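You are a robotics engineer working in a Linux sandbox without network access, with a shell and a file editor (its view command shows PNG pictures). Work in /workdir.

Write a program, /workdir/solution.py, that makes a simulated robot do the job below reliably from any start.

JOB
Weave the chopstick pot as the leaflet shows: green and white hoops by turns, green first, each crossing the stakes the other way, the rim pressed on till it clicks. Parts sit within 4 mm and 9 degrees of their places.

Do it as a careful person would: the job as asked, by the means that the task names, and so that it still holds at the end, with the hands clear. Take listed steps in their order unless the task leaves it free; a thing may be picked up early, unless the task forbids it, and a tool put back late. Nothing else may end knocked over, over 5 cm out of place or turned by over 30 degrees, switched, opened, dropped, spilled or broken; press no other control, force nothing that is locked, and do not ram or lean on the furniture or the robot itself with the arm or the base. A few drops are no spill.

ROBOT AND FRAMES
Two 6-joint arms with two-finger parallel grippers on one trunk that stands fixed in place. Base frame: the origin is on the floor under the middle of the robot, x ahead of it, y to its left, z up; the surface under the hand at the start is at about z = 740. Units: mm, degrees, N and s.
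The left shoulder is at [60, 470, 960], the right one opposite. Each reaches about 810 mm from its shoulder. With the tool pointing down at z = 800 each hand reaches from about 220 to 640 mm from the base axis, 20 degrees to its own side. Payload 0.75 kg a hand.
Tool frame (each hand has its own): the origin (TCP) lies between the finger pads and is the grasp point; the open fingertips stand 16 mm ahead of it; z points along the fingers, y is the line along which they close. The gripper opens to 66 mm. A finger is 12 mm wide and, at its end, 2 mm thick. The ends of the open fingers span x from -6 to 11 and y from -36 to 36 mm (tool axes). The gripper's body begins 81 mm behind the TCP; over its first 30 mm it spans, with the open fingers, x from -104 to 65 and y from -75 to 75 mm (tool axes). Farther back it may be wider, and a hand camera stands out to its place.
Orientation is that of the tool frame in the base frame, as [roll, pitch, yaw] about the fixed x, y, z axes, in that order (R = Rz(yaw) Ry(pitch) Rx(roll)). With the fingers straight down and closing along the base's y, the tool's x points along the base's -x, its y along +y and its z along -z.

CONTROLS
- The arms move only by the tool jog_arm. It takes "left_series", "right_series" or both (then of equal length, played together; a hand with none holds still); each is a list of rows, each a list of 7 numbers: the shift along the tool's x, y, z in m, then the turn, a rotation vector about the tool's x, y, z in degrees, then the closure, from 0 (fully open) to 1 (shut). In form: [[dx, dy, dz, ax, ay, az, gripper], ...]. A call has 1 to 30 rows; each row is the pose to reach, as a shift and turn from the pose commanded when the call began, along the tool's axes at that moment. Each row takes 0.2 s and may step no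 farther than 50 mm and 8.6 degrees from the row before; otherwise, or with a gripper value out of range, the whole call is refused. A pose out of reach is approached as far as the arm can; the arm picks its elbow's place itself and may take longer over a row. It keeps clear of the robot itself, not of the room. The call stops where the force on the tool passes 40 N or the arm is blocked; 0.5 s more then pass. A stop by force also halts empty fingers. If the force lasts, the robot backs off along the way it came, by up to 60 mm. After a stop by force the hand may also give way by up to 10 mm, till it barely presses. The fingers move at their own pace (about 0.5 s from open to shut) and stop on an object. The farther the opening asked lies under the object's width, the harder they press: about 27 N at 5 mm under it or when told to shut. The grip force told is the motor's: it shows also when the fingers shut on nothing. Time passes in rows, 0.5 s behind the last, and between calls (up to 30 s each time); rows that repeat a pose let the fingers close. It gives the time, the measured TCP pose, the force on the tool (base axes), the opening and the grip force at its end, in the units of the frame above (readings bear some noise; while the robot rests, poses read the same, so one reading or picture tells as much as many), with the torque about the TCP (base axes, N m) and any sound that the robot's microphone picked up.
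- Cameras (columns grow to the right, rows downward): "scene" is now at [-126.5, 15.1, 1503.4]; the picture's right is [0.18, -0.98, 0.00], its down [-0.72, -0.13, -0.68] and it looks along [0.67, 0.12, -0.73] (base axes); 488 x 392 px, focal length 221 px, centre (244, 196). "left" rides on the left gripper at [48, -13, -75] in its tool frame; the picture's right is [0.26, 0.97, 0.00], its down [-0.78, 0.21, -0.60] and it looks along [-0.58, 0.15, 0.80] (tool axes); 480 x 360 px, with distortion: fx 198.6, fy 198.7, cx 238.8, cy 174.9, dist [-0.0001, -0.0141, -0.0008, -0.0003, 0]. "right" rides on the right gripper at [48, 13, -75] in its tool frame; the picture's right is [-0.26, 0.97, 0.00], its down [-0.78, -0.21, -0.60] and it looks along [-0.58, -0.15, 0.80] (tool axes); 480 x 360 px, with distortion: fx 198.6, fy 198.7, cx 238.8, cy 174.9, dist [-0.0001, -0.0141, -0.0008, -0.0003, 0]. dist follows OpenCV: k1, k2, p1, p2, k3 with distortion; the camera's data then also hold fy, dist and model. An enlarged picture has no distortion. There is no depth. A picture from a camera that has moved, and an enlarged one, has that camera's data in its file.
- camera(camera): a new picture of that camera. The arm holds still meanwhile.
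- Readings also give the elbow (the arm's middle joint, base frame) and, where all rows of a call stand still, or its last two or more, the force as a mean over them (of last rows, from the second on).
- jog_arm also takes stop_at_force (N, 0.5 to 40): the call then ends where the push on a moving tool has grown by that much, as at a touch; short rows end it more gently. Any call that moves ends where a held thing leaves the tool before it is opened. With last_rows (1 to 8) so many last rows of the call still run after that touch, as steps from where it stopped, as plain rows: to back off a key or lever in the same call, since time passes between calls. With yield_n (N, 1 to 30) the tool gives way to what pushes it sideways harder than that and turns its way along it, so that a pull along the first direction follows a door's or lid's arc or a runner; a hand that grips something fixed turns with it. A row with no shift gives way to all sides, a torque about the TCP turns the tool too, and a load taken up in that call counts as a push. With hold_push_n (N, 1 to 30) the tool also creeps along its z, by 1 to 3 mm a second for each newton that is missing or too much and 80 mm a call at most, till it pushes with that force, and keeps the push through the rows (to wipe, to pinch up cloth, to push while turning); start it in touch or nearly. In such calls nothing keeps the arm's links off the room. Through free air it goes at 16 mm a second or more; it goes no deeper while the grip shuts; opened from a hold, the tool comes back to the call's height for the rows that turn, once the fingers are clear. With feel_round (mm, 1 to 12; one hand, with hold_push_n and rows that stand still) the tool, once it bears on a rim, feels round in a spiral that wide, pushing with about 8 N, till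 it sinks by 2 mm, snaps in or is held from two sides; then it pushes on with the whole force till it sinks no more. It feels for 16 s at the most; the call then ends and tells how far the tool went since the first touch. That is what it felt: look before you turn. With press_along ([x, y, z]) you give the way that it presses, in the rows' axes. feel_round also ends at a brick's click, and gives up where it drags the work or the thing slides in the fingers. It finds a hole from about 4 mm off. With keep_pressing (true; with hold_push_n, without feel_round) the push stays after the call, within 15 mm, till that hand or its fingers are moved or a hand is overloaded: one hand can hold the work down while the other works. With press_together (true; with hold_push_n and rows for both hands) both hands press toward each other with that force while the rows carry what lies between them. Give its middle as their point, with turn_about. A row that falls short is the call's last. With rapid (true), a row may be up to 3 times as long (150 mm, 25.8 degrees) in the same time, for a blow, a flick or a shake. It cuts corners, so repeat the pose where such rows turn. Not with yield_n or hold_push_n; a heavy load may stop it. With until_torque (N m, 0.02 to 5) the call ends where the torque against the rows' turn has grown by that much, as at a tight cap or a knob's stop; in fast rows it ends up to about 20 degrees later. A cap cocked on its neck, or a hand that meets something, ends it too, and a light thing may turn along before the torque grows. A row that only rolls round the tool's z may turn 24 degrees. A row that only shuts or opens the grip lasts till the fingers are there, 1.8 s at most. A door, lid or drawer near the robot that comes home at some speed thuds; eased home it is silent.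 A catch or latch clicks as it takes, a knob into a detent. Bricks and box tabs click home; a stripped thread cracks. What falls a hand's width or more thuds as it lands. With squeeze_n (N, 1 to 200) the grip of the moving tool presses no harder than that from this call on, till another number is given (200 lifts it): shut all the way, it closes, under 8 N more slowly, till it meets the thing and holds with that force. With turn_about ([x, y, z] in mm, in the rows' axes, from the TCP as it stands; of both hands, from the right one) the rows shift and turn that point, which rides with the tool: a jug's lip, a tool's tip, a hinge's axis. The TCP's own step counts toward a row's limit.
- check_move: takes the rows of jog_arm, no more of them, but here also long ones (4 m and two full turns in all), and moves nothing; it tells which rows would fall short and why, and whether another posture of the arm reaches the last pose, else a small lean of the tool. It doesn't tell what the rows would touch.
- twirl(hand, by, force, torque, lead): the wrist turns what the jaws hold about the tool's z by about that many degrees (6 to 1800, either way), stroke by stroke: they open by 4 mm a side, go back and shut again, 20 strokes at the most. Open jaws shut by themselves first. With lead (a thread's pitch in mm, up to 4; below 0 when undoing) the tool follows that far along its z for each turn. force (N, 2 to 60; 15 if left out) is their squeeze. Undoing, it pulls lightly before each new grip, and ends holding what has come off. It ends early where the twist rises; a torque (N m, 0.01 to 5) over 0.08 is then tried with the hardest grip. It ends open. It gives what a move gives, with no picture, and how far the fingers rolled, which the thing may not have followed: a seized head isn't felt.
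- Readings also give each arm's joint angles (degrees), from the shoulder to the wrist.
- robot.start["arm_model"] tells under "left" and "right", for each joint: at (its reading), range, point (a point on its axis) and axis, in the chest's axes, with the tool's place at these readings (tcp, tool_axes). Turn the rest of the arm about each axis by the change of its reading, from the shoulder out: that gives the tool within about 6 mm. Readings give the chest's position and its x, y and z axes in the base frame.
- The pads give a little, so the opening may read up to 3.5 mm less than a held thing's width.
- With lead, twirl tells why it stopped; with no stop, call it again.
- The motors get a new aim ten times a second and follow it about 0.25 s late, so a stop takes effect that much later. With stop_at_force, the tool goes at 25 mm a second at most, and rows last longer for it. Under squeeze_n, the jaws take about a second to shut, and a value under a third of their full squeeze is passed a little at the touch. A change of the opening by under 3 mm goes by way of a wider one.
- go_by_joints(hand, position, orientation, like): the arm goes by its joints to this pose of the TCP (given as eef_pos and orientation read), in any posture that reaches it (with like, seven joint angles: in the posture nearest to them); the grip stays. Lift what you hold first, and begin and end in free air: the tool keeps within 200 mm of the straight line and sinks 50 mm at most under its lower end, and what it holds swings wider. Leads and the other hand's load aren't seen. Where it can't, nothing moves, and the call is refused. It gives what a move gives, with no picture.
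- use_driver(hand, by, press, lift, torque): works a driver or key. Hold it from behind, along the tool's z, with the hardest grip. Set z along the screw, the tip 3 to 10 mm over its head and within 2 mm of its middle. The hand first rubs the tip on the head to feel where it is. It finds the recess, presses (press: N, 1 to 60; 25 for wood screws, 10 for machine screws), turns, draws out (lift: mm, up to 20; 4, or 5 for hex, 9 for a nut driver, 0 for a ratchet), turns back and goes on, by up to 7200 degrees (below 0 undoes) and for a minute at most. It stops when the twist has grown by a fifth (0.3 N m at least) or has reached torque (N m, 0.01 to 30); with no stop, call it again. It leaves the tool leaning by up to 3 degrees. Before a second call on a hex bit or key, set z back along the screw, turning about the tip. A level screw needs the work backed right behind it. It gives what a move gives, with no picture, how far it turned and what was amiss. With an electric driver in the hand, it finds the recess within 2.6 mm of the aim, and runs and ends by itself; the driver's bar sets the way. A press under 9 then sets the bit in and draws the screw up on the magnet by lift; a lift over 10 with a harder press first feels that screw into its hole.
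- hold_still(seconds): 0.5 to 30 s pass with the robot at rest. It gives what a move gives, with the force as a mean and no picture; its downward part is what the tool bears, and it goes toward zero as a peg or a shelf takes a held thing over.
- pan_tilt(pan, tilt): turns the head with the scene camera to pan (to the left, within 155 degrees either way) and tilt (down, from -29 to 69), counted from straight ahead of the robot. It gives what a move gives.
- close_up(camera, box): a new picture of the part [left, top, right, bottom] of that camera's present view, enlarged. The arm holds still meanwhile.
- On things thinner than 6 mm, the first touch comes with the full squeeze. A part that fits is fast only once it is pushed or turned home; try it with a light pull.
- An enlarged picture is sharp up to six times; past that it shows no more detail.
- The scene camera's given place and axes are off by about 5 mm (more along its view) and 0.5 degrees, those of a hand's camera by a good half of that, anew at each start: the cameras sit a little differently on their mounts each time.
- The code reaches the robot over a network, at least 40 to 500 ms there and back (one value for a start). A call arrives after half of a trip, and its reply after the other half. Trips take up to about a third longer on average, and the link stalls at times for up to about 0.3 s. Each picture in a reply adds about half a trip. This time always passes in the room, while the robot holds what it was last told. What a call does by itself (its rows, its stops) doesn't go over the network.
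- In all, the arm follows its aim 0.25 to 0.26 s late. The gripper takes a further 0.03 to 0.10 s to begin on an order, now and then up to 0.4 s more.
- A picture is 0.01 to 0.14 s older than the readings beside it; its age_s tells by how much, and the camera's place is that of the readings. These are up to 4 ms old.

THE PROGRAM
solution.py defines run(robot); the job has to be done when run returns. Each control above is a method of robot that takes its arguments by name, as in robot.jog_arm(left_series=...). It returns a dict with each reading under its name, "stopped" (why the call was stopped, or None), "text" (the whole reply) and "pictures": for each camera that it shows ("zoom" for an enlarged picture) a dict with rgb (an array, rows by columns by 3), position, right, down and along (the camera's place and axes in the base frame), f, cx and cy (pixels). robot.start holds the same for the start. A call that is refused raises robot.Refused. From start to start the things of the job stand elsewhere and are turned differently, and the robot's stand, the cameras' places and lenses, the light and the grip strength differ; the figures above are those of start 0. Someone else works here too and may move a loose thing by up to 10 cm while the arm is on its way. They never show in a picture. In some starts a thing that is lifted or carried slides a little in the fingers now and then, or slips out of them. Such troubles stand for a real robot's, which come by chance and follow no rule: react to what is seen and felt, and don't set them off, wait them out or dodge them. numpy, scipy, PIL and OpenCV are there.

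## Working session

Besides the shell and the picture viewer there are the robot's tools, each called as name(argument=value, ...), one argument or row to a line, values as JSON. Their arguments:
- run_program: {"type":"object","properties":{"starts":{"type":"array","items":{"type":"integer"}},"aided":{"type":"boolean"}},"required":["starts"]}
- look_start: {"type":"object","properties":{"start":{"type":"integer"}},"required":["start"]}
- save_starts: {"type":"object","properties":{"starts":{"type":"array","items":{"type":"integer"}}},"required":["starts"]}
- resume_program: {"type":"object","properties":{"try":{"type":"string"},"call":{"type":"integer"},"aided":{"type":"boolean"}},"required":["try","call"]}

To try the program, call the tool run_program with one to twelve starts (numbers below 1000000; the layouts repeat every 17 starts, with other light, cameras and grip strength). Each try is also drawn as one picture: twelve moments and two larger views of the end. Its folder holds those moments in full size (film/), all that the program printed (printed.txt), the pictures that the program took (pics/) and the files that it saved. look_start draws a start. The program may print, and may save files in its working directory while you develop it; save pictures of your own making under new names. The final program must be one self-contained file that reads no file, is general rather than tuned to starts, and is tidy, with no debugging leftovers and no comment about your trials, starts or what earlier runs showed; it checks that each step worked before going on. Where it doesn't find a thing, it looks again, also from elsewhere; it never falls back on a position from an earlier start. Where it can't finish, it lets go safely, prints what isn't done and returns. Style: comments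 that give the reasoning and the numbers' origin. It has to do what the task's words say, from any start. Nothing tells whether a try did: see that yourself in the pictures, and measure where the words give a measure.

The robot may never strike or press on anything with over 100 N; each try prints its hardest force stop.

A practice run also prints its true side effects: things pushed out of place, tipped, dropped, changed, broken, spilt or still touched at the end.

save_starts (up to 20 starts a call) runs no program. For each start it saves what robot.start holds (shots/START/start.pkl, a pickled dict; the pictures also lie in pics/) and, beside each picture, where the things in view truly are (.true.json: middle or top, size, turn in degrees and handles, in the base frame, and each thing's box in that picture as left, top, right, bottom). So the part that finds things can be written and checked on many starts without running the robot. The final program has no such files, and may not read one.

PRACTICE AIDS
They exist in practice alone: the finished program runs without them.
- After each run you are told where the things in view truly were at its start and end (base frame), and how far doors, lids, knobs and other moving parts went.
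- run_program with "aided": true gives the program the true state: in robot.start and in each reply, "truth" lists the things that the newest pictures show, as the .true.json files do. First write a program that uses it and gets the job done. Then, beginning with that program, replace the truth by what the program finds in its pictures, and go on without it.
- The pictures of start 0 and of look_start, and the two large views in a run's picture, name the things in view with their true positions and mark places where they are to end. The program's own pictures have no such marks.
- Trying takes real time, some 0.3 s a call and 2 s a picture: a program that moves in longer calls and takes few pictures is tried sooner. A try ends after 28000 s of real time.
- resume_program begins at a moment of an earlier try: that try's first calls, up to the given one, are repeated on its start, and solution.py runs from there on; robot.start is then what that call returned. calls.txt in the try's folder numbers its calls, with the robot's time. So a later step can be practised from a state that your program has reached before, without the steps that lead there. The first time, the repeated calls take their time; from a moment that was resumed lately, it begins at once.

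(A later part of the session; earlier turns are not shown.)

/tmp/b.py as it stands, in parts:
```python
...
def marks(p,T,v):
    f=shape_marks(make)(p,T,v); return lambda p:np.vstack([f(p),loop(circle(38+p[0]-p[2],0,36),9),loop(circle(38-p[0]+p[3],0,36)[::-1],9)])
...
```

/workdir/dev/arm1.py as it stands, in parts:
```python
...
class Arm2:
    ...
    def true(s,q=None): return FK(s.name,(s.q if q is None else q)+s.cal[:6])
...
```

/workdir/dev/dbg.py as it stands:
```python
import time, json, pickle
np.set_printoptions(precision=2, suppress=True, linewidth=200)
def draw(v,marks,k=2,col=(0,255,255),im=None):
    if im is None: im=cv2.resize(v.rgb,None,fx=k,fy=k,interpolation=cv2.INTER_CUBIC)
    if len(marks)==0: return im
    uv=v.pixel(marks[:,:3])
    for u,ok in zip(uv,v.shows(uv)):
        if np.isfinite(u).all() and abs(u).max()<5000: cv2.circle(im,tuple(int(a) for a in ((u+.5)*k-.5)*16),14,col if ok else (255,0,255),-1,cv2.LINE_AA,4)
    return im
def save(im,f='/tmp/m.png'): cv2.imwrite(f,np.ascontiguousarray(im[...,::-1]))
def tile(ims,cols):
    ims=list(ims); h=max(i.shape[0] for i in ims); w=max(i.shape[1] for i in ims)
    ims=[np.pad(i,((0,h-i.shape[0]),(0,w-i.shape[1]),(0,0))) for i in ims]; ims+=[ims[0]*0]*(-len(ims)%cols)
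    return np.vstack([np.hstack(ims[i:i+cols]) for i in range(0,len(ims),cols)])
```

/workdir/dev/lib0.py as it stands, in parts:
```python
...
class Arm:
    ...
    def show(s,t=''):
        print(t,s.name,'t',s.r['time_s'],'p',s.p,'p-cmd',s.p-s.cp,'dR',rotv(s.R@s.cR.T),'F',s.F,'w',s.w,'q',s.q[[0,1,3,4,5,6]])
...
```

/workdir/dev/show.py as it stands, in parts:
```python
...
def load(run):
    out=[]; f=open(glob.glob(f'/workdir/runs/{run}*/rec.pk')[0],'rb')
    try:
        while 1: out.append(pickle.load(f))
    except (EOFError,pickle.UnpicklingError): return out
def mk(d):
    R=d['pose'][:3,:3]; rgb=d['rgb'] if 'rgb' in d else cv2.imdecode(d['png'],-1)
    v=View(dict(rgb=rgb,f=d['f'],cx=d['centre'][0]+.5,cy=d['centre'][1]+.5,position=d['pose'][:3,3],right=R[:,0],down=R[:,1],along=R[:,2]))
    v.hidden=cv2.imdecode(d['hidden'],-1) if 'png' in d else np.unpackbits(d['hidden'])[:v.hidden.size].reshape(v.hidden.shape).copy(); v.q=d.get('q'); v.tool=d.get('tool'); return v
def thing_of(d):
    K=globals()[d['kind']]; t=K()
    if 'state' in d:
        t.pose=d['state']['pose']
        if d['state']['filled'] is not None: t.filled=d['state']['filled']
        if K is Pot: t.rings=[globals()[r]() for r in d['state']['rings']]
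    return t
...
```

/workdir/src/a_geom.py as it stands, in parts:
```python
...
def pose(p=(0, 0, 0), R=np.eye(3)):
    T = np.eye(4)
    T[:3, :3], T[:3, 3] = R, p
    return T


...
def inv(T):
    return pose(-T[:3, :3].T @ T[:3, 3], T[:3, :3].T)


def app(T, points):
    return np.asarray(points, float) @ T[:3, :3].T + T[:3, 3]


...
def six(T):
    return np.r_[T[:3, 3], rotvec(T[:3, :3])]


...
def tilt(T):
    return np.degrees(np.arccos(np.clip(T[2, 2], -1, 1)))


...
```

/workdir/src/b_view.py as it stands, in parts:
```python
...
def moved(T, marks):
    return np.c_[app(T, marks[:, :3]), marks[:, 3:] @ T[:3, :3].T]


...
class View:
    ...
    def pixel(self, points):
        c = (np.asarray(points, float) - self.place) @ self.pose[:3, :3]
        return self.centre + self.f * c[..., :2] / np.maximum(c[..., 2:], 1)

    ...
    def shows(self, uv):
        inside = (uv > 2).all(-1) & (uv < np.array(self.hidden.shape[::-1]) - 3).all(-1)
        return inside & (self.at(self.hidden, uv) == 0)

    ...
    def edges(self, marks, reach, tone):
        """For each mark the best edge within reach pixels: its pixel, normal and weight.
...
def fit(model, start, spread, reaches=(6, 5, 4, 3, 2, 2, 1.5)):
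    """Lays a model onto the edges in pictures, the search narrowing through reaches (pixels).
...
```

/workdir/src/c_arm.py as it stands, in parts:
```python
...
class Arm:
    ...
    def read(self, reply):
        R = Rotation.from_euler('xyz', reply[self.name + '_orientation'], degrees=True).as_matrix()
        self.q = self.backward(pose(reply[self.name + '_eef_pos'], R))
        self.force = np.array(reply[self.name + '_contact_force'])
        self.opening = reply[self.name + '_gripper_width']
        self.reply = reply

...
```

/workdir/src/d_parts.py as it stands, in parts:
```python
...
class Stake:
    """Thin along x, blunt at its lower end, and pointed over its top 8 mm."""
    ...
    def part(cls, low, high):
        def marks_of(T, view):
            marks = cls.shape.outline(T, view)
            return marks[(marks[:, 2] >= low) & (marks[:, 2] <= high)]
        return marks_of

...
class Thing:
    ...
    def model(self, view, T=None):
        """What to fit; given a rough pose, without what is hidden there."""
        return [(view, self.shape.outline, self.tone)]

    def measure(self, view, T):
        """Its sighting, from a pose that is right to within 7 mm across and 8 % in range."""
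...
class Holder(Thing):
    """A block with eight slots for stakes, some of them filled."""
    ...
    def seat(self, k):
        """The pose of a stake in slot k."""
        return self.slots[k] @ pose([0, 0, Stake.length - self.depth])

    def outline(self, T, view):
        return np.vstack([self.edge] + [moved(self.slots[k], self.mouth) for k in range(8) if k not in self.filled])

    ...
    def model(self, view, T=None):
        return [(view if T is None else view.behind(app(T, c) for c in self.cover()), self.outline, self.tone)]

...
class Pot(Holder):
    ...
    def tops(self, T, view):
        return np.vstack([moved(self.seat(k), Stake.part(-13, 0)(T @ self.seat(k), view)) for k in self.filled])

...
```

View /tmp/m.png

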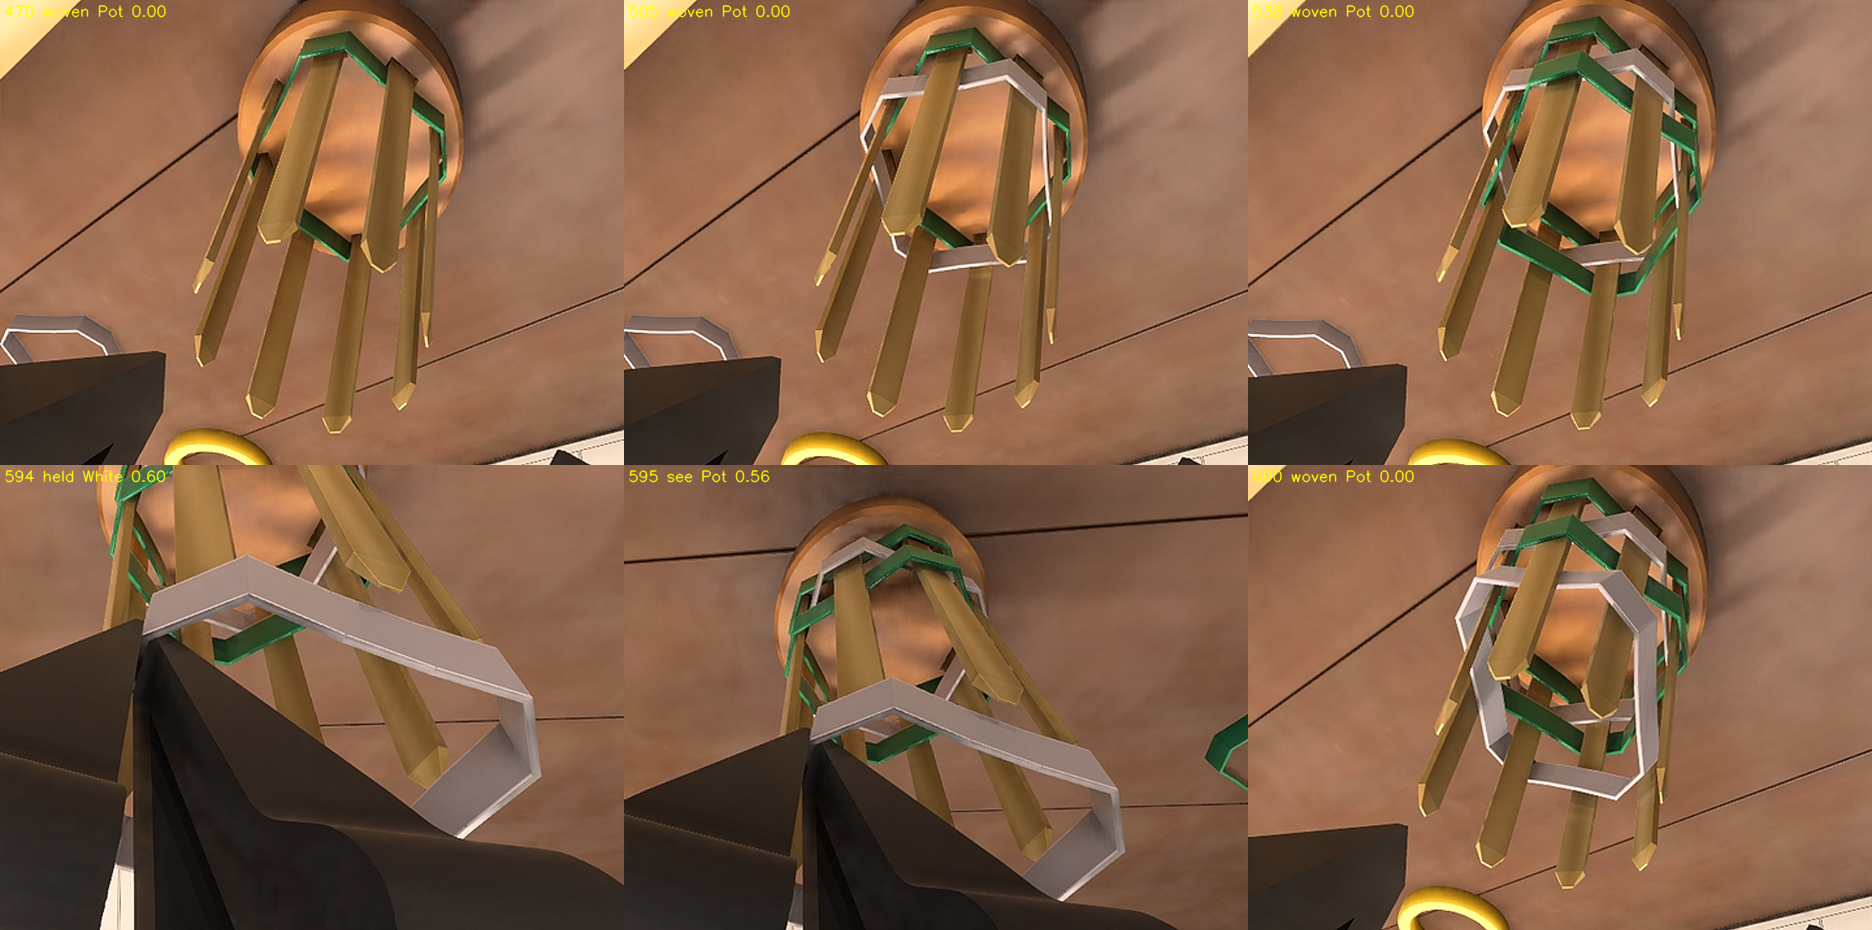

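```bash
cd /workdir && cat > /tmp/tips.py <<'EOF'
exec(open('/workdir/dev/show.py').read().split("if __name__")[0])
for run in ('020_start5','020_start14'):
    R=load(run)
    for d in [d for d in R if d['tag']=='woven'][:7]:
        v=mk(d); p=thing_of(d)
        s=p.measure(v,p.pose)
        out=[]
        for k in range(8):
            T=s.pose@p.seat(k)
            f=fit([(v,Stake.part(-13,0),Stake.tone)],T,(3,3,.01,.01,.01,3),(5,4,3,2,2))
            x=six(inv(T)@f.pose); out.append('%5.1f%5.1f(%.1f)'%(x[0],x[1],f.share))
        print(d['call'],'%.2f'%s.share,' '.join(out))
EOF
python3 /tmp/tips.py; python3 dev/show.py 020_start5 "(c in (681,682,685,686,704,705,708,709,760,761,765,766) and t in ('held','see'))" 4 1
```

```text
519 0.73  -2.6  0.8(1.0)  -0.0  0.2(0.7)   0.0  0.1(1.0)  -1.4 -1.8(0.5)  -0.7  0.3(0.4)   0.3 -0.2(0.5)  -0.3 -0.4(1.0)   0.1  0.1(1.0)
544 0.74  -2.5  0.9(1.0)  -0.2  0.3(0.7)   0.0 -0.0(1.0)  -0.2 -0.7(0.5)  -0.4  0.4(0.6)  -0.2  0.1(0.8)  -0.3 -0.3(1.0)   0.4  0.3(0.8)
568 0.65  -3.2  0.9(0.9)  -1.0  1.2(0.8)  -0.0  0.1(0.9)  -1.6 -1.7(0.4)   0.5 -0.0(0.4)   0.5 -0.0(0.5)  -0.2 -0.2(1.0)   0.4  0.4(0.8)
624 0.71  -2.3  0.9(0.8)  -0.9  1.0(0.8)   0.0 -0.0(1.0)   0.8  0.1(0.4)   0.8 -0.2(0.5)   0.0  0.1(0.8)  -0.2 -0.1(1.0)   0.4  0.3(0.8)
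647 0.57  -1.3 -0.5(0.9)   1.1 -0.4(0.9)  -0.1 -1.6(1.0)   0.4 -0.9(0.4)   0.5 -0.5(0.3)   0.8  0.1(0.5)  -0.3 -0.2(1.0)   2.2 -0.3(0.8)
690 0.51  -1.0 -0.2(0.7)  -0.2 -0.0(0.9)   0.7 -1.6(1.0)  -1.4 -0.1(0.3)   1.0 -0.2(0.6)   0.0 -0.2(0.8)  -1.3 -0.1(1.0)  -0.0 -0.0(0.8)
713 0.43   0.9  0.2(0.8)  -0.7  0.2(0.8)   0.2 -2.0(0.8)   2.4  2.6(0.3)  -2.3  0.5(0.4)   0.8 -1.1(0.6)  -2.3 -1.6(1.0)  -1.0 -0.6(0.7)
470 0.92   0.4 -0.1(1.0)   0.2 -0.0(1.0)  -0.1  0.2(1.0)  -0.3 -0.1(0.8)   0.1  0.1(0.8)  -0.0 -0.4(1.0)   0.0 -0.1(1.0)   0.5 -0.1(1.0)
505 0.93   0.2 -0.0(1.0)   0.2  0.2(1.0)   0.0  0.5(1.0)  -0.1 -0.2(0.9)  -0.2  0.2(0.7)   0.0 -0.3(1.0)   0.1 -0.2(1.0)   0.4  0.1(1.0)
538 0.85  -0.5  0.3(1.0)   0.3 -0.2(1.0)  -0.1 -0.0(1.0)   1.4 -0.0(1.0)  -0.2  1.2(0.7)  -0.1 -0.1(1.0)   0.1 -0.1(1.0)   0.6 -0.0(1.0)
600 0.56  -0.3 -0.0(1.0)   0.2  0.1(1.0)   0.0  0.0(0.0)  -0.3 -0.2(0.4)  -0.7 -0.9(0.3)  -0.9  4.7(0.8)   5.6  4.6(1.0)   1.1 -0.0(1.0)
721 0.39  -2.7 -0.4(1.0)  -0.3  0.1(1.0)   4.5 -0.0(0.9)  -0.2 -3.0(0.4)  -0.1 -0.2(0.9)  -0.6  2.8(0.5)   0.0  0.0(0.0)   0.1 -2.5(0.9)
12
```

View /tmp/m.png

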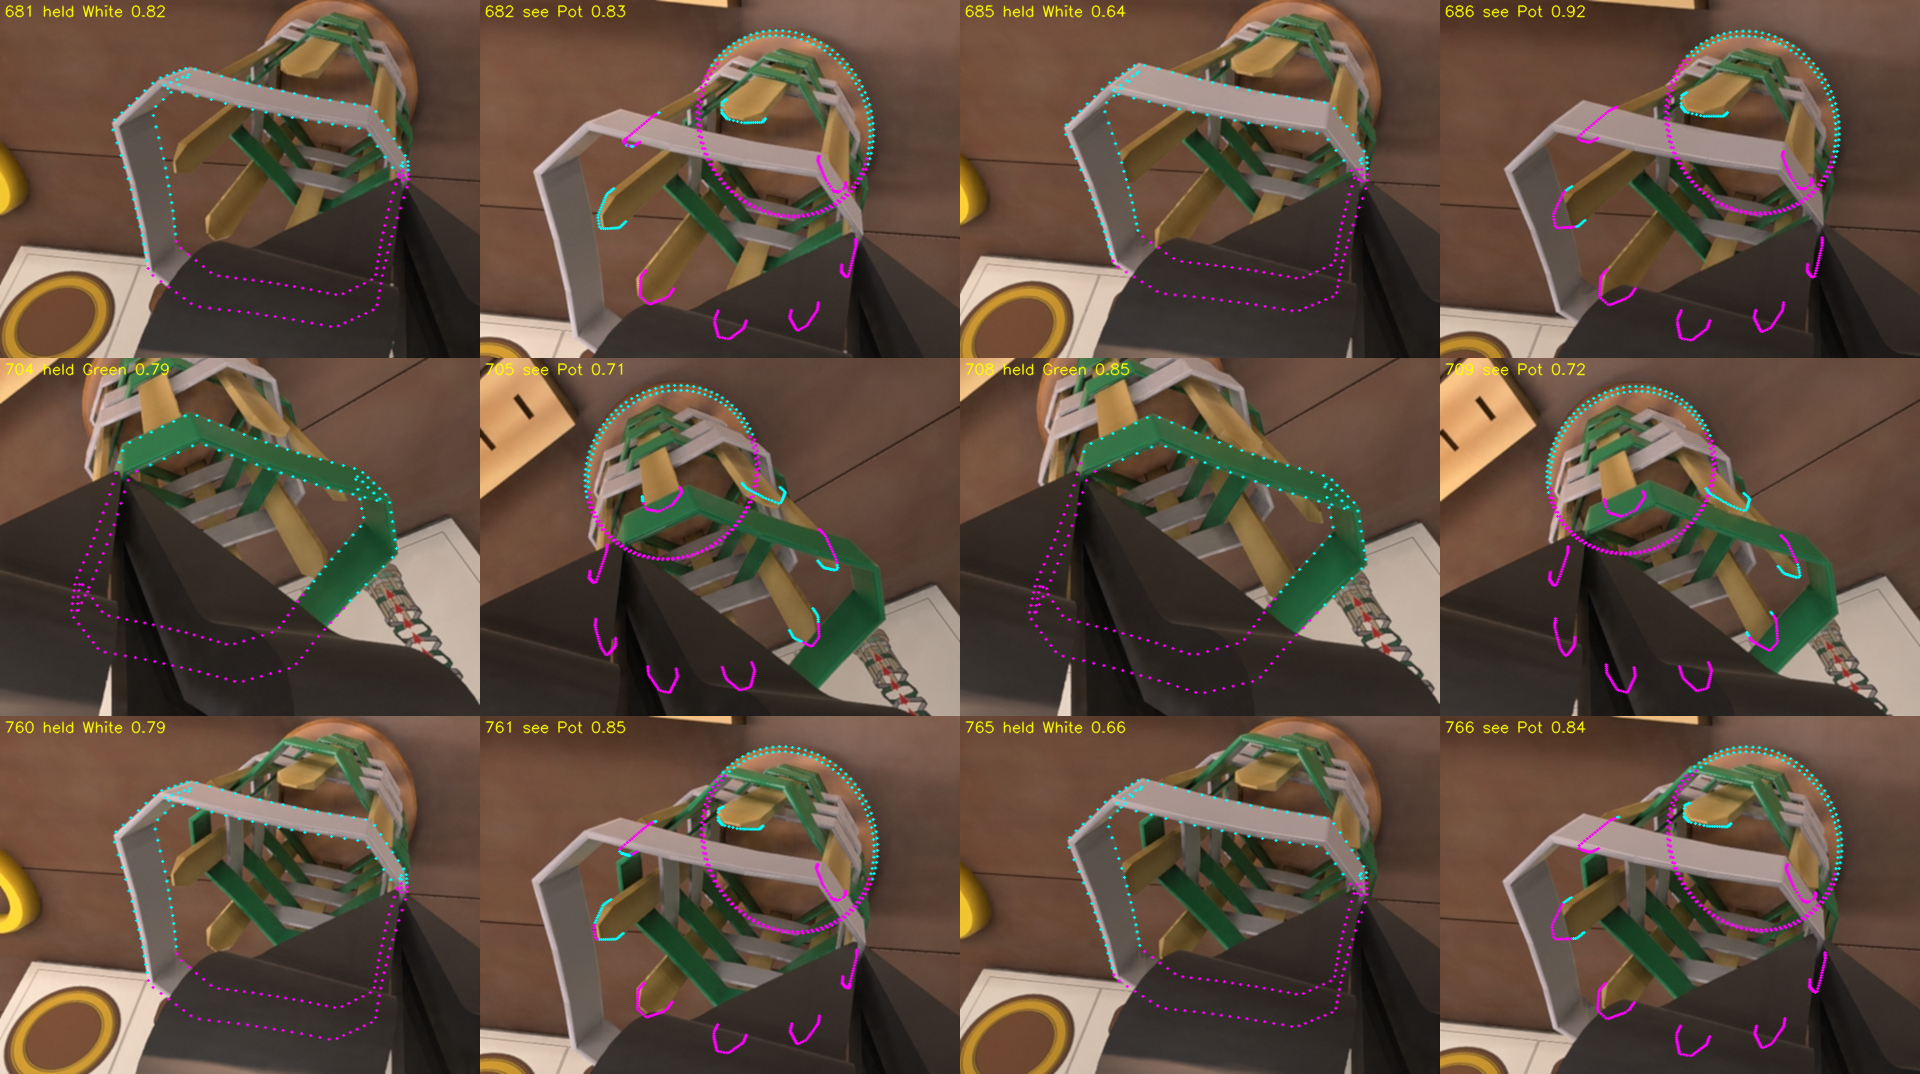

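```bash
cd /workdir && for r in 5 14 3; do grep -E "plant| in \[|pressed|NOT SEEN" -A0 runs/020_start$r/log.txt | grep -v '^--' | cut -c1-100 | head -40; grep -A2 pressed runs/020_start$r/log.txt | grep top | cut -c1-100; echo; done
```

```text
  74   201 plant 0 0
 168   336    in [  1.91  -0.08 -14.45] [ 3.4 -1.2  9.7]
 169   338    pressed 10 [ -1.11   0.05 -19.29] [-1.8  0.1  8.7]
 170   340    pressed 18 [ -0.73   0.3  -19.56] [-1.2  0.8 17.4]
 182   362 plant 7 180
 228   432    in [  0.4    0.65 -19.43] [ 3.6 -1.4  5.5]
 229   434    pressed 10 [ -0.47   0.13 -20.63] [-8.3  3.8  9. ]
 241   453 plant 1 0
 338   604 plant 1 0
 363   647    in [  0.01  -0.09 -18.45] [ 4.  -1.5  7.3]
 364   649    pressed 10 [ -0.21   0.69 -20.74] [12.8 -5.4 15.2]
 376   670 plant 6 180
 385   687    in [  0.54  -0.42 -19.76] [ 1.6 -1.1  5.9]
 386   689    pressed 10 [ -0.19  -2.94 -22.27] [-9.2  4.   9.6]
 398   708 plant 2 0
 408   726    in [ -0.23   0.17 -18.41] [ 1.7 -0.8  6.8]
 409   728    pressed 10 [ -0.03   2.68 -22.12] [10.1 -2.9 14.7]
 422   751 plant 5 180
 432   770    in [  0.21   0.22 -19.04] [ 1.7 -1.6  6.2]
 433   772    pressed 10 [  0.48  -1.05 -21.95] [ 0.2  0.  10.1]
 447   798 plant 3 0
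 459   821    in [  0.17   0.42 -19.62] [ 1.9 -0.2  6.1]
 460   823    pressed 10 [  1.46   0.65 -22.13] [ 4.2 -2.9 12.4]
 473   845 plant 4 180
 491   879    in [ -0.16   0.82 -18.17] [-2.   0.2  5.8]
 492   881    pressed 10 [  2.59   0.52 -23.23] [ 4.9 -1.5  9.1]
 174   343     top [-0.91 -0.16  0.   -0.01 -0.43 -1.96] 0.94
 233   437     top [-0.97 -0.49  0.08  0.19 -0.29 -2.54] 0.85
 368   653     top [-1.15  0.05  0.21  0.16 -0.39 -1.97] 1.0
 390   692     top [ 1.91 -3.17  0.03 -0.11  0.38  0.18] 0.82
 413   732     top [ 0.86  0.36  0.13 -0.46  0.14 -1.67] 1.0
 437   776     top [-0.45 -1.52  0.03  0.6  -0.48 -1.39] 0.7
 464   827     top [ 0.79  0.33  0.05 -0.08  0.28 -2.13] 0.98
 496   885     top [-0.53 -0.31  0.09  0.18 -0.05 -4.76] 0.75

  62   197 plant 7 180
  73   223    in [ -0.02  -0.   -18.77] [ 2.5 -3.8  5.6]
  74   225    pressed 10 [ -2.3   -0.79 -22.74] [0.4 0.1 9.3]
  86   249 plant 0 0
 176   423    in [  3.27  -0.08 -15.26] [ 15.8 -15.7   5.9]
 177   426    pressed 10 [ -0.48   0.85 -20.51] [0.4 0.4 8.4]
 191   456 plant 6 180
 271   621    in [ -0.32   0.94 -19.67] [ 2.2 -2.5  5.6]
 272   624    pressed 10 [ -0.26   0.68 -21.06] [ 11.1 -11.5  18.9]
 287   655 plant 1 0
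 298   682    in [ -0.13  -0.79 -19.91] [ 4.  -2.6  6.6]
 299   684    pressed 10 [ -0.54   0.3  -22.62] [ 8.6 -7.2 17. ]
 313   714 plant 5 180
 342   779    in [  0.61  -1.58 -20.42] [ 2.9 -3.7  6.3]
 343   781    pressed 10 [  0.61  -3.66 -22.7 ] [ 2.  -1.5 12.2]
 356   808 plant 2 0
 367   833    in [  0.31   0.13 -20.91] [ 1.6 -1.2  5.2]
 368   836    pressed 10 [  0.54   0.3  -22.39] [11.4 -9.  16.6]
 381   861 plant 4 180
 393   890    in [  0.06   0.54 -18.81] [ 1.4 -2.2  6.4]
 394   892    pressed 10 [  3.76  -1.23 -22.81] [ 2.6 -2.5 10.3]
 407   920 plant 3 180
 437   989    in [ -0.02   0.11 -21.29] [ 2.3 -2.2  6.5]
 438   991    pressed 10 [  1.24  -0.11 -22.61] [ 3.9 -4.4 15.5]
  78   230     top [-1.03 -0.49  0.1   0.56 -0.35 -1.05] 0.93
 181   430     top [-0.23 -0.15  0.05  0.   -0.14 -0.97] 0.88
 276   628     top [-0.14 -0.08  0.01  0.39  0.03 -0.17] 0.86
 303   688     top [-0.89 -0.1   0.08  0.38 -0.37 -0.85] 1.0
 347   785     top [ 1.11 -4.92 -0.01  0.52 -0.19  2.22] 0.84
 372   840     top [-0.04  0.27  0.13 -0.04 -0.14 -0.16] 1.0
 398   896     top [-1.61  0.03  0.09  0.07 -0.65 -0.6 ] 0.88
 442   995     top [-0.26  0.13  0.05  0.39  0.2  -0.74] 0.8

  46   146 plant 7 180
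  94   235    in [  0.52   0.05 -18.16] [ 3.7 -3.2  5.2]
  95   237    pressed 10 [ -1.23   0.14 -21.47] [ 0.2 -0.4 10.4]
 108   263 plant 0 0
 211   422 plant 0 0
 315   596 plant 0 180
 327   619 plant 0 180
 344   655    in [  2.06  -0.17 -17.57] [ 3.1 -2.2  6.8]
 345   657    pressed 10 [  0.63   0.78 -21.5 ] [1.4 0.3 9.9]
 358   684 plant 6 180
 428   806    in [  0.02  -0.06 -18.91] [ 3.5 -2.7  5.8]
 429   808    pressed 10 [ -0.97  -0.83 -21.42] [10.8 -7.4 14.8]
 442   833 plant 1 0
 504   946    in [  0.07  -0.46 -19.52] [ 2.5 -0.9  5.8]
 505   949    pressed 10 [ -0.07   2.14 -22.  ] [-2.7  1.2 11.6]
 519   976 plant 5 180
 577  1070    in [ -0.05   0.45 -18.69] [ 1.6 -1.5  6.2]
 578  1073    pressed 10 [  0.05  -2.55 -22.29] [ 4.5 -3.  11. ]
 590  1095 plant 2 0
 620  1150    in [ -0.51  -1.1  -18.76] [ 1.6 -1.4  6.2]
 621  1153    pressed 10 [  1.31   0.36 -22.16] [ 5.5 -3.5 13.5]
 633  1175 plant 4 180
  99   241     top [-1.43 -0.66  0.01  0.01 -0.7  -1.79] 0.92
 349   661     top [-0.44 -0.37  0.19 -0.17 -0.49 -1.93] 0.91
 433   812     top [ 0.04  0.32  0.08  0.49 -0.05 -2.63] 0.74
 509   953     top [ 0.33  0.03  0.22  0.36  0.21 -1.6 ] 1.0
 582  1077     top [ 0.75 -3.93  0.02  0.33 -0.41  1.12] 0.74
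 625  1157     top [-0.29 -0.07  0.25  0.69 -0.02 -1.55] 0.99
```

```bash
cd /workdir && awk '$1>=568 && $1<=592' runs/020_start5/log.txt | cut -c1-200; grep -h "see .* white" runs/020_start5/log.txt | head -12 | cut -c1-130; grep -h "out of reach" runs/020_*/log.txt | head -4 | cut -c1-330; python3 dev/show.py 020_start5 "570<=c<=580 and t in ('see','refind','over')" 4 1
```

```text
 568  1026 --- step
 568  1026 take white hoop right True lean 0.0 [40.03 57.21 65.7  -3.17 54.51  6.42]
 571  1036     see right white hoop [ 429.67 -103.96  755.58   -2.4     0.03   74.76] moved [-2.51  8.8   5.21 -2.19  1.51  0.68] 0.78 [ 0.42 -0.69  1.06  3.51  1.91  1.86]
 574  1038 TROUBLE the white hoop is not where it was
 574  1038 --- step
 577  1049     see left foot [527.47 268.92 766.99   0.23   0.89  -8.09] moved [-4.44  1.16  3.89  0.1   1.24  0.34] 0.77 [-0.05  0.78 -0.43  1.57 -1.66 -1.27]
 577  1049     see left rack [448.12 131.65 770.82  -1.15  -1.97  89.85] moved [ 8.44 -3.03  2.7  -1.79 -0.27 -0.25] 1.0 [ 0.07  0.59 -0.5   1.56 -1.02 -1.21]
 577  1049     see left rim [613.33 -29.38 758.19   0.84  -0.78   3.98] moved False 0.67 [ 0.09  0.56 -0.52  1.62 -0.92 -1.22]
 577  1049     see left green hoop [331.87 159.8  762.19   0.5    4.04   5.6 ] moved False 0.81 [ 0.07  0.48 -0.65  1.68 -1.1  -1.25]
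 579  1059     see left green hoop [331.6  411.34 758.52  -0.54   1.4   79.71] moved False 0.76 [-0.01  0.48 -0.32  1.51 -1.23 -1.14]
 582  1068     see right white hoop [ 378.46 -161.41  754.64    7.48   -2.24   74.31] moved False 0.97 [ 1.71 -0.69  1.29  2.64  2.01  2.77]
 582  1068     see right white hoop [ 321.18 -278.23  755.98   -4.59   -2.93   53.3 ] moved False 0.87 [ 0.93 -1.18  1.44  3.07  2.13  2.29]
 582  1068     see right white hoop [ 602.21 -274.99  771.47   -0.19    3.59   12.22] moved False 0.95 [ 0.78 -0.85  1.28  3.2   2.07  2.1 ]
 582  1068 --- step
 582  1068 take white hoop right True lean 0.0 [39.2  45.36 90.01 -3.2  42.13  5.69]
 585  1076     see right white hoop [ 372.9  -164.86  756.03   -3.59    0.31   74.59] moved [-3.88  9.6   0.37 -2.79  2.76  1.1 ] 0.87 [ 0.73 -0.74  1.14  3.29  1.93  2.07]
 587  1079     see right white hoop [ 372.31 -164.53  755.07   -1.74    0.48   74.48] moved [-1.01  0.66 -0.94  1.57 -0.79 -0.18] 0.81 [ 0.83 -0.67  1.05  3.27  1.8   2.13]
 588  1082       trim [ 0.56 -0.4 ] -0.07 [-0.09  0.02 -0.02  0.01 -0.01 -0.14]
 589  1084   at [-0.58 -0.66 -0.2  -0.1   0.01 -0.05]
 592  1087     held white hoop [-0.39  0.36 -0.49 -0.1   0.08 -0.03] 0.79 0.4
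 592  1087 --- step
 592  1087 lay down [330.    10.   754.3    0.     0.   102.61]
   8    18     see right white hoop [ 328.82 -278.65  754.31   -0.09   -0.01   52.77] moved [-12.16   9.05   3.99  -4.72   0.23   
  10    24     see right white hoop [ 316.83 -286.11  754.31   -0.23    0.4    54.3 ] moved [-6.57  0.12  1.13  0.76 -0.35  0.03] 
  13    34     see right white hoop [ 314.79 -285.71  754.86   -0.73    0.87   54.24] moved [-0.17  1.32  0.73 -0.3   0.97  0.2 ] 
  15    41     see right white hoop [ 315.04 -287.14  754.52   -0.46    0.2    53.52] moved [-0.22 -0.68 -0.38 -0.31 -0.64 -0.17] 
  30    87     see left white hoop [331.46   5.2  758.71   1.89  -2.91  28.65] moved False 0.81 [ 0.06  0.6  -0.5   1.51 -1.09 -1.
  37   112     see right white hoop [ 435.96 -102.65  760.15   -3.94    3.18   74.36] moved False 0.91 [ 0.96 -1.39  1.48  3.04  2
  37   112     see right white hoop [ 320.74 -278.87  758.48    1.95   -4.66   52.52] moved False 0.92 [ 1.11 -1.27  1.5   2.93  2
  37   112     see right white hoop [ 605.69 -275.52  762.56   -2.19    2.72   12.24] moved False 0.89 [ 0.86 -0.64  1.19  3.17  2
 521   938     see left white hoop [331.88  -0.1  755.09   1.26   0.19  28.43] moved [-3.13 -0.77 -0.86  1.93  0.11 -0.21] 0.82 [ 
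 523   940     see left white hoop [331.77  -0.27 754.51   1.14   0.66  28.45] moved [-0.27  0.09 -0.93  0.02  0.46 -0.01] 0.76 [ 
 571  1036     see right white hoop [ 429.67 -103.96  755.58   -2.4     0.03   74.76] moved [-2.51  8.8   5.21 -2.19  1.51  0.68] 
 582  1068     see right white hoop [ 378.46 -161.41  754.64    7.48   -2.24   74.31] moved False 0.97 [ 1.71 -0.69  1.29  2.64  2
 476  1079   !! left None ['left hand out of reach, approached as far as the arm can: row 6 (row 6: joint 2 at its end (1 is at the shoulder); short by 11.0 mm and 2.0 degrees)'] {}
 481  1091   !! left None ['left hand out of reach, approached as far as the arm can: row 3 (row 3: joint 2 at its end (1 is at the shoulder); short by 6.0 mm and 0.0 degrees)'] {}
5
```

```bash
cd /workdir && python3 - <<'EOF'
import json,glob
seen=set()
for f in sorted(glob.glob('shots/*/pics/*.true.json'))[:60]:
    d=json.load(open(f)); L=d if isinstance(d,list) else d.get('things',d)
    for t in L:
        k=t['name']
        if k not in seen: seen.add(k); print(t)
EOF
cat dev/layouts.py
```

```text
{'name': 'wooden pot foot', 'centre': [526.0, 181.0, 753.0], 'size': [100.0, 100.0, 26.0], 'yaw': 86.0, 'tilt': 0, 'foot_top_z': [740.0, 766.0], 'box': [178, 132, 236, 186]}
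{'name': 'bamboo stake', 'centre': [310.0, 258.0, 821.0], 'size': [3.0, 11.0, 151.0], 'yaw': -68.0, 'tilt': 1, 'foot_top_z': [746.0, 897.0], 'box': [306, 33, 358, 53]}
{'name': 'strap hoop', 'centre': [316.0, 427.0, 747.0], 'size': [84.0, 84.0, 15.0], 'yaw': 166.0, 'tilt': 0, 'foot_top_z': [740.0, 755.0], 'box': [370, 53, 435, 114]}
import json,glob,numpy as np,cv2
def things(s):
    th=[]
    for f in sorted(glob.glob(f'/workdir/shots/{s}/pics/*.true.json')):
        for t in json.load(open(f))['things']:
            if not any(u['name']==t['name'] and np.linalg.norm(np.subtract(u['centre'],t['centre']))<5 for u in th): th.append(t)
    return th
if __name__=='__main__':
    ims=[]
    for s in range(17):
        th=things(s); L=np.array([60,470]); R=np.array([60,-470])
        im=np.full((270,480,3),255,np.uint8); k=.33
        P=lambda c:(int(270-c[1]*k),int(265-c[0]*k))
        for sh in (L,R):
            for r in (500,600): cv2.circle(im,P(sh),int(r*k),(200,200,200),1)
        d=lambda c:(int(np.linalg.norm(c[:2]-L)),int(np.linalg.norm(c[:2]-R)))
        st=[np.array(t['centre']) for t in th if 'stake' in t['name']]
        print(s,[ (t['name'][:12],t['centre'][:2],d(np.array(t['centre']))) for t in th if 'stake' not in t['name'] and 'hoop' not in t['name']],'stakes',len(st),min(d(c)[0] for c in st) if st else 0,max(d(c)[0] for c in st) if st else 0,'hoops',sorted(d(np.array(t['centre'])) for t in th if 'hoop' in t['name']))
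        for t in th:
            c=t['centre']
            if 'stake' in t['name']: cv2.circle(im,P(c),2,(0,120,200),-1)
            elif 'hoop' in t['name']: cv2.circle(im,P(c),int(42*k),(0,160,0),1)
            elif 'foot' in t['name']: cv2.circle(im,P(c),int(50*k),(0,80,160),-1)
            else: cv2.circle(im,P(c),int(46*k),(0,200,230),2)
        cv2.putText(im,str(s),(5,20),0,.6,(0,0,0)); cv2.rectangle(im,(0,0),(479,269),(0,0,0)); ims.append(im)
    ims+=[ims[0]*0]*3
    cv2.imwrite('/tmp/m.png',np.vstack([np.hstack(ims[i:i+4]) for i in range(0,20,4)]))
```

```bash
cd /workdir && grep -l click runs/*/log.txt; cat > /tmp/tone.py <<'EOF'
exec(open('/workdir/dev/show.py').read().split("if __name__")[0])
tones=[np.array([-1,2.2,-1]),np.array([.3,1.2,-1.5]),np.array([.6,.9,-1.3]),np.array([0,1.6,-1.4])]
def share(v,T,marks,tone):
    uv,n,w=v.edges(moved(T,marks),1.5,tone); p=v.pixel(app(T,marks[:,:3])); sh=v.shows(p)
    return ((w>0)&(abs(((p-uv)*n).sum(1))<1.2)).sum()/max(sh.sum(),1),sh.sum()
for run in ('020_start5','020_start14'):
    R=load(run)
    ds=[d for d in R if d['tag'] in('woven','see') and d['kind']=='Pot' and len(d['state']['filled'])==8 and (run=='020_start5' or d['call']<597)]
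    for d in ds[::2]:
        v=mk(d); p=thing_of(d); out=[]
        for t in tones:
            p.model=lambda view,T=None,t=t: Holder.model(p,view,T)+[(view,p.tops,t)]
            s=p.measure(v,d.get('T0',p.pose))
            out.append('%.2f(%.2f) %4.1f'%(s.share,share(v,s.pose,p.tops(s.pose,v),t)[0],tilt(s.pose)))
        m=p.model(v,s.pose)[0]
        print(d['call'],d['tag'],len(p.rings),' | '.join(out),'foot %.2f/%d'%share(m[0],s.pose,p.outline(s.pose,v),p.tone),'tops',share(v,s.pose,p.tops(s.pose,v),t)[1])
EOF
python3 /tmp/tone.py
```

```text
495 see 0 0.82(0.79)  0.2 | 0.70(0.69)  0.3 | 0.69(0.61)  0.2 | 0.76(0.73)  0.2 foot 0.87/90 tops 215
510 see 0 0.85(0.77)  0.2 | 0.84(0.76)  0.3 | 0.83(0.75)  0.3 | 0.80(0.73)  0.3 foot 0.90/115 tops 92
519 woven 1 0.73(0.66)  0.1 | 0.67(0.61)  0.3 | 0.71(0.64)  0.3 | 0.68(0.63)  0.3 foot 0.84/100 tops 273
536 see 1 0.89(0.92)  0.3 | 0.84(0.82)  0.4 | 0.86(0.84)  0.4 | 0.90(0.94)  0.3 foot 0.86/101 tops 79
544 woven 2 0.74(0.68)  0.0 | 0.66(0.60)  0.3 | 0.71(0.65)  0.1 | 0.73(0.68)  0.2 foot 0.87/102 tops 273
558 see 2 0.87(0.86)  0.1 | 0.79(0.69)  0.1 | 0.80(0.71)  0.2 | 0.84(0.79)  0.1 foot 0.91/97 tops 108
568 woven 3 0.65(0.59)  0.1 | 0.64(0.57)  0.7 | 0.65(0.57)  0.2 | 0.65(0.58)  0.5 foot 0.87/100 tops 273
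616 see 3 0.84(0.85)  0.3 | 0.90(0.88)  0.6 | 0.89(0.89)  0.6 | 0.89(0.88)  0.5 foot 0.88/85 tops 73
624 woven 4 0.71(0.66)  0.2 | 0.74(0.71)  0.7 | 0.74(0.70)  0.3 | 0.71(0.64)  0.3 foot 0.87/99 tops 273
638 see 4 0.87(0.85)  0.4 | 0.85(0.81)  0.3 | 0.86(0.82)  0.3 | 0.86(0.81)  0.3 foot 0.90/79 tops 78
647 woven 5 0.57(0.47)  0.7 | 0.73(0.70)  0.9 | 0.71(0.68)  0.9 | 0.73(0.68)  0.9 foot 0.84/97 tops 273
682 see 5 0.83(0.77)  0.5 | 0.90(0.90)  0.0 | 0.93(0.97)  0.1 | 0.92(0.93)  0.1 foot 0.88/78 tops 74
690 woven 6 0.51(0.51)  0.8 | 0.73(0.68)  0.4 | 0.69(0.63)  0.4 | 0.63(0.58)  0.4 foot 0.83/98 tops 272
705 see 6 0.71(0.55)  0.7 | 0.73(0.65)  1.0 | 0.75(0.64)  0.9 | 0.68(0.48)  0.5 foot 0.88/85 tops 71
713 woven 7 0.43(0.41)  2.3 | 0.67(0.63)  0.7 | 0.64(0.58)  0.9 | 0.66(0.61)  1.0 foot 0.81/98 tops 273
758 see 7 0.69(0.55)  0.6 | 0.78(0.70)  0.5 | 0.77(0.67)  0.5 | 0.78(0.69)  0.5 foot 0.92/76 tops 129
766 see 7 0.84(0.79)  0.2 | 0.86(0.85)  0.4 | 0.88(0.87)  0.4 | 0.86(0.85)  0.3 foot 0.87/76 tops 47
441 see 0 0.85(0.83)  0.3 | 0.78(0.74)  0.4 | 0.76(0.70)  0.4 | 0.83(0.80)  0.4 foot 0.88/121 tops 178
459 see 0 0.83(0.81)  0.1 | 0.79(0.77)  0.2 | 0.80(0.78)  0.2 | 0.83(0.82)  0.1 foot 0.85/65 tops 137
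470 woven 1 0.92(0.93)  0.2 | 0.80(0.76)  0.2 | 0.80(0.77)  0.2 | 0.83(0.80)  0.2 foot 0.90/108 tops 282
489 see 1 0.84(0.88)  0.1 | 0.86(0.90)  0.0 | 0.86(0.90)  0.0 | 0.85(0.89)  0.0 foot 0.79/90 tops 73
501 see 1 0.83(0.79)  0.0 | 0.83(0.82)  0.1 | 0.82(0.82)  0.1 | 0.81(0.80)  0.1 foot 0.83/92 tops 55
519 see 2 0.89(0.96)  0.3 | 0.81(0.76)  0.2 | 0.81(0.74)  0.3 | 0.90(0.96)  0.2 foot 0.85/91 tops 69
529 see 2 0.77(0.67)  0.4 | 0.79(0.69)  0.5 | 0.78(0.71)  0.4 | 0.80(0.73)  0.5 foot 0.85/89 tops 63
538 woven 3 0.85(0.82)  0.2 | 0.70(0.76)  1.6 | 0.70(0.76)  1.6 | 0.83(0.78)  0.3 foot 0.92/91 tops 282
581 see 3 0.70(0.63)  0.0 | 0.74(0.68)  0.0 | 0.74(0.71)  0.0 | 0.76(0.73)  0.0 foot 0.81/89 tops 129
595 see 3 0.56(0.52)  1.1 | 0.63(0.73)  1.3 | 0.62(0.71)  1.9 | 0.62(0.71)  1.2 foot 0.60/89 tops 49
```

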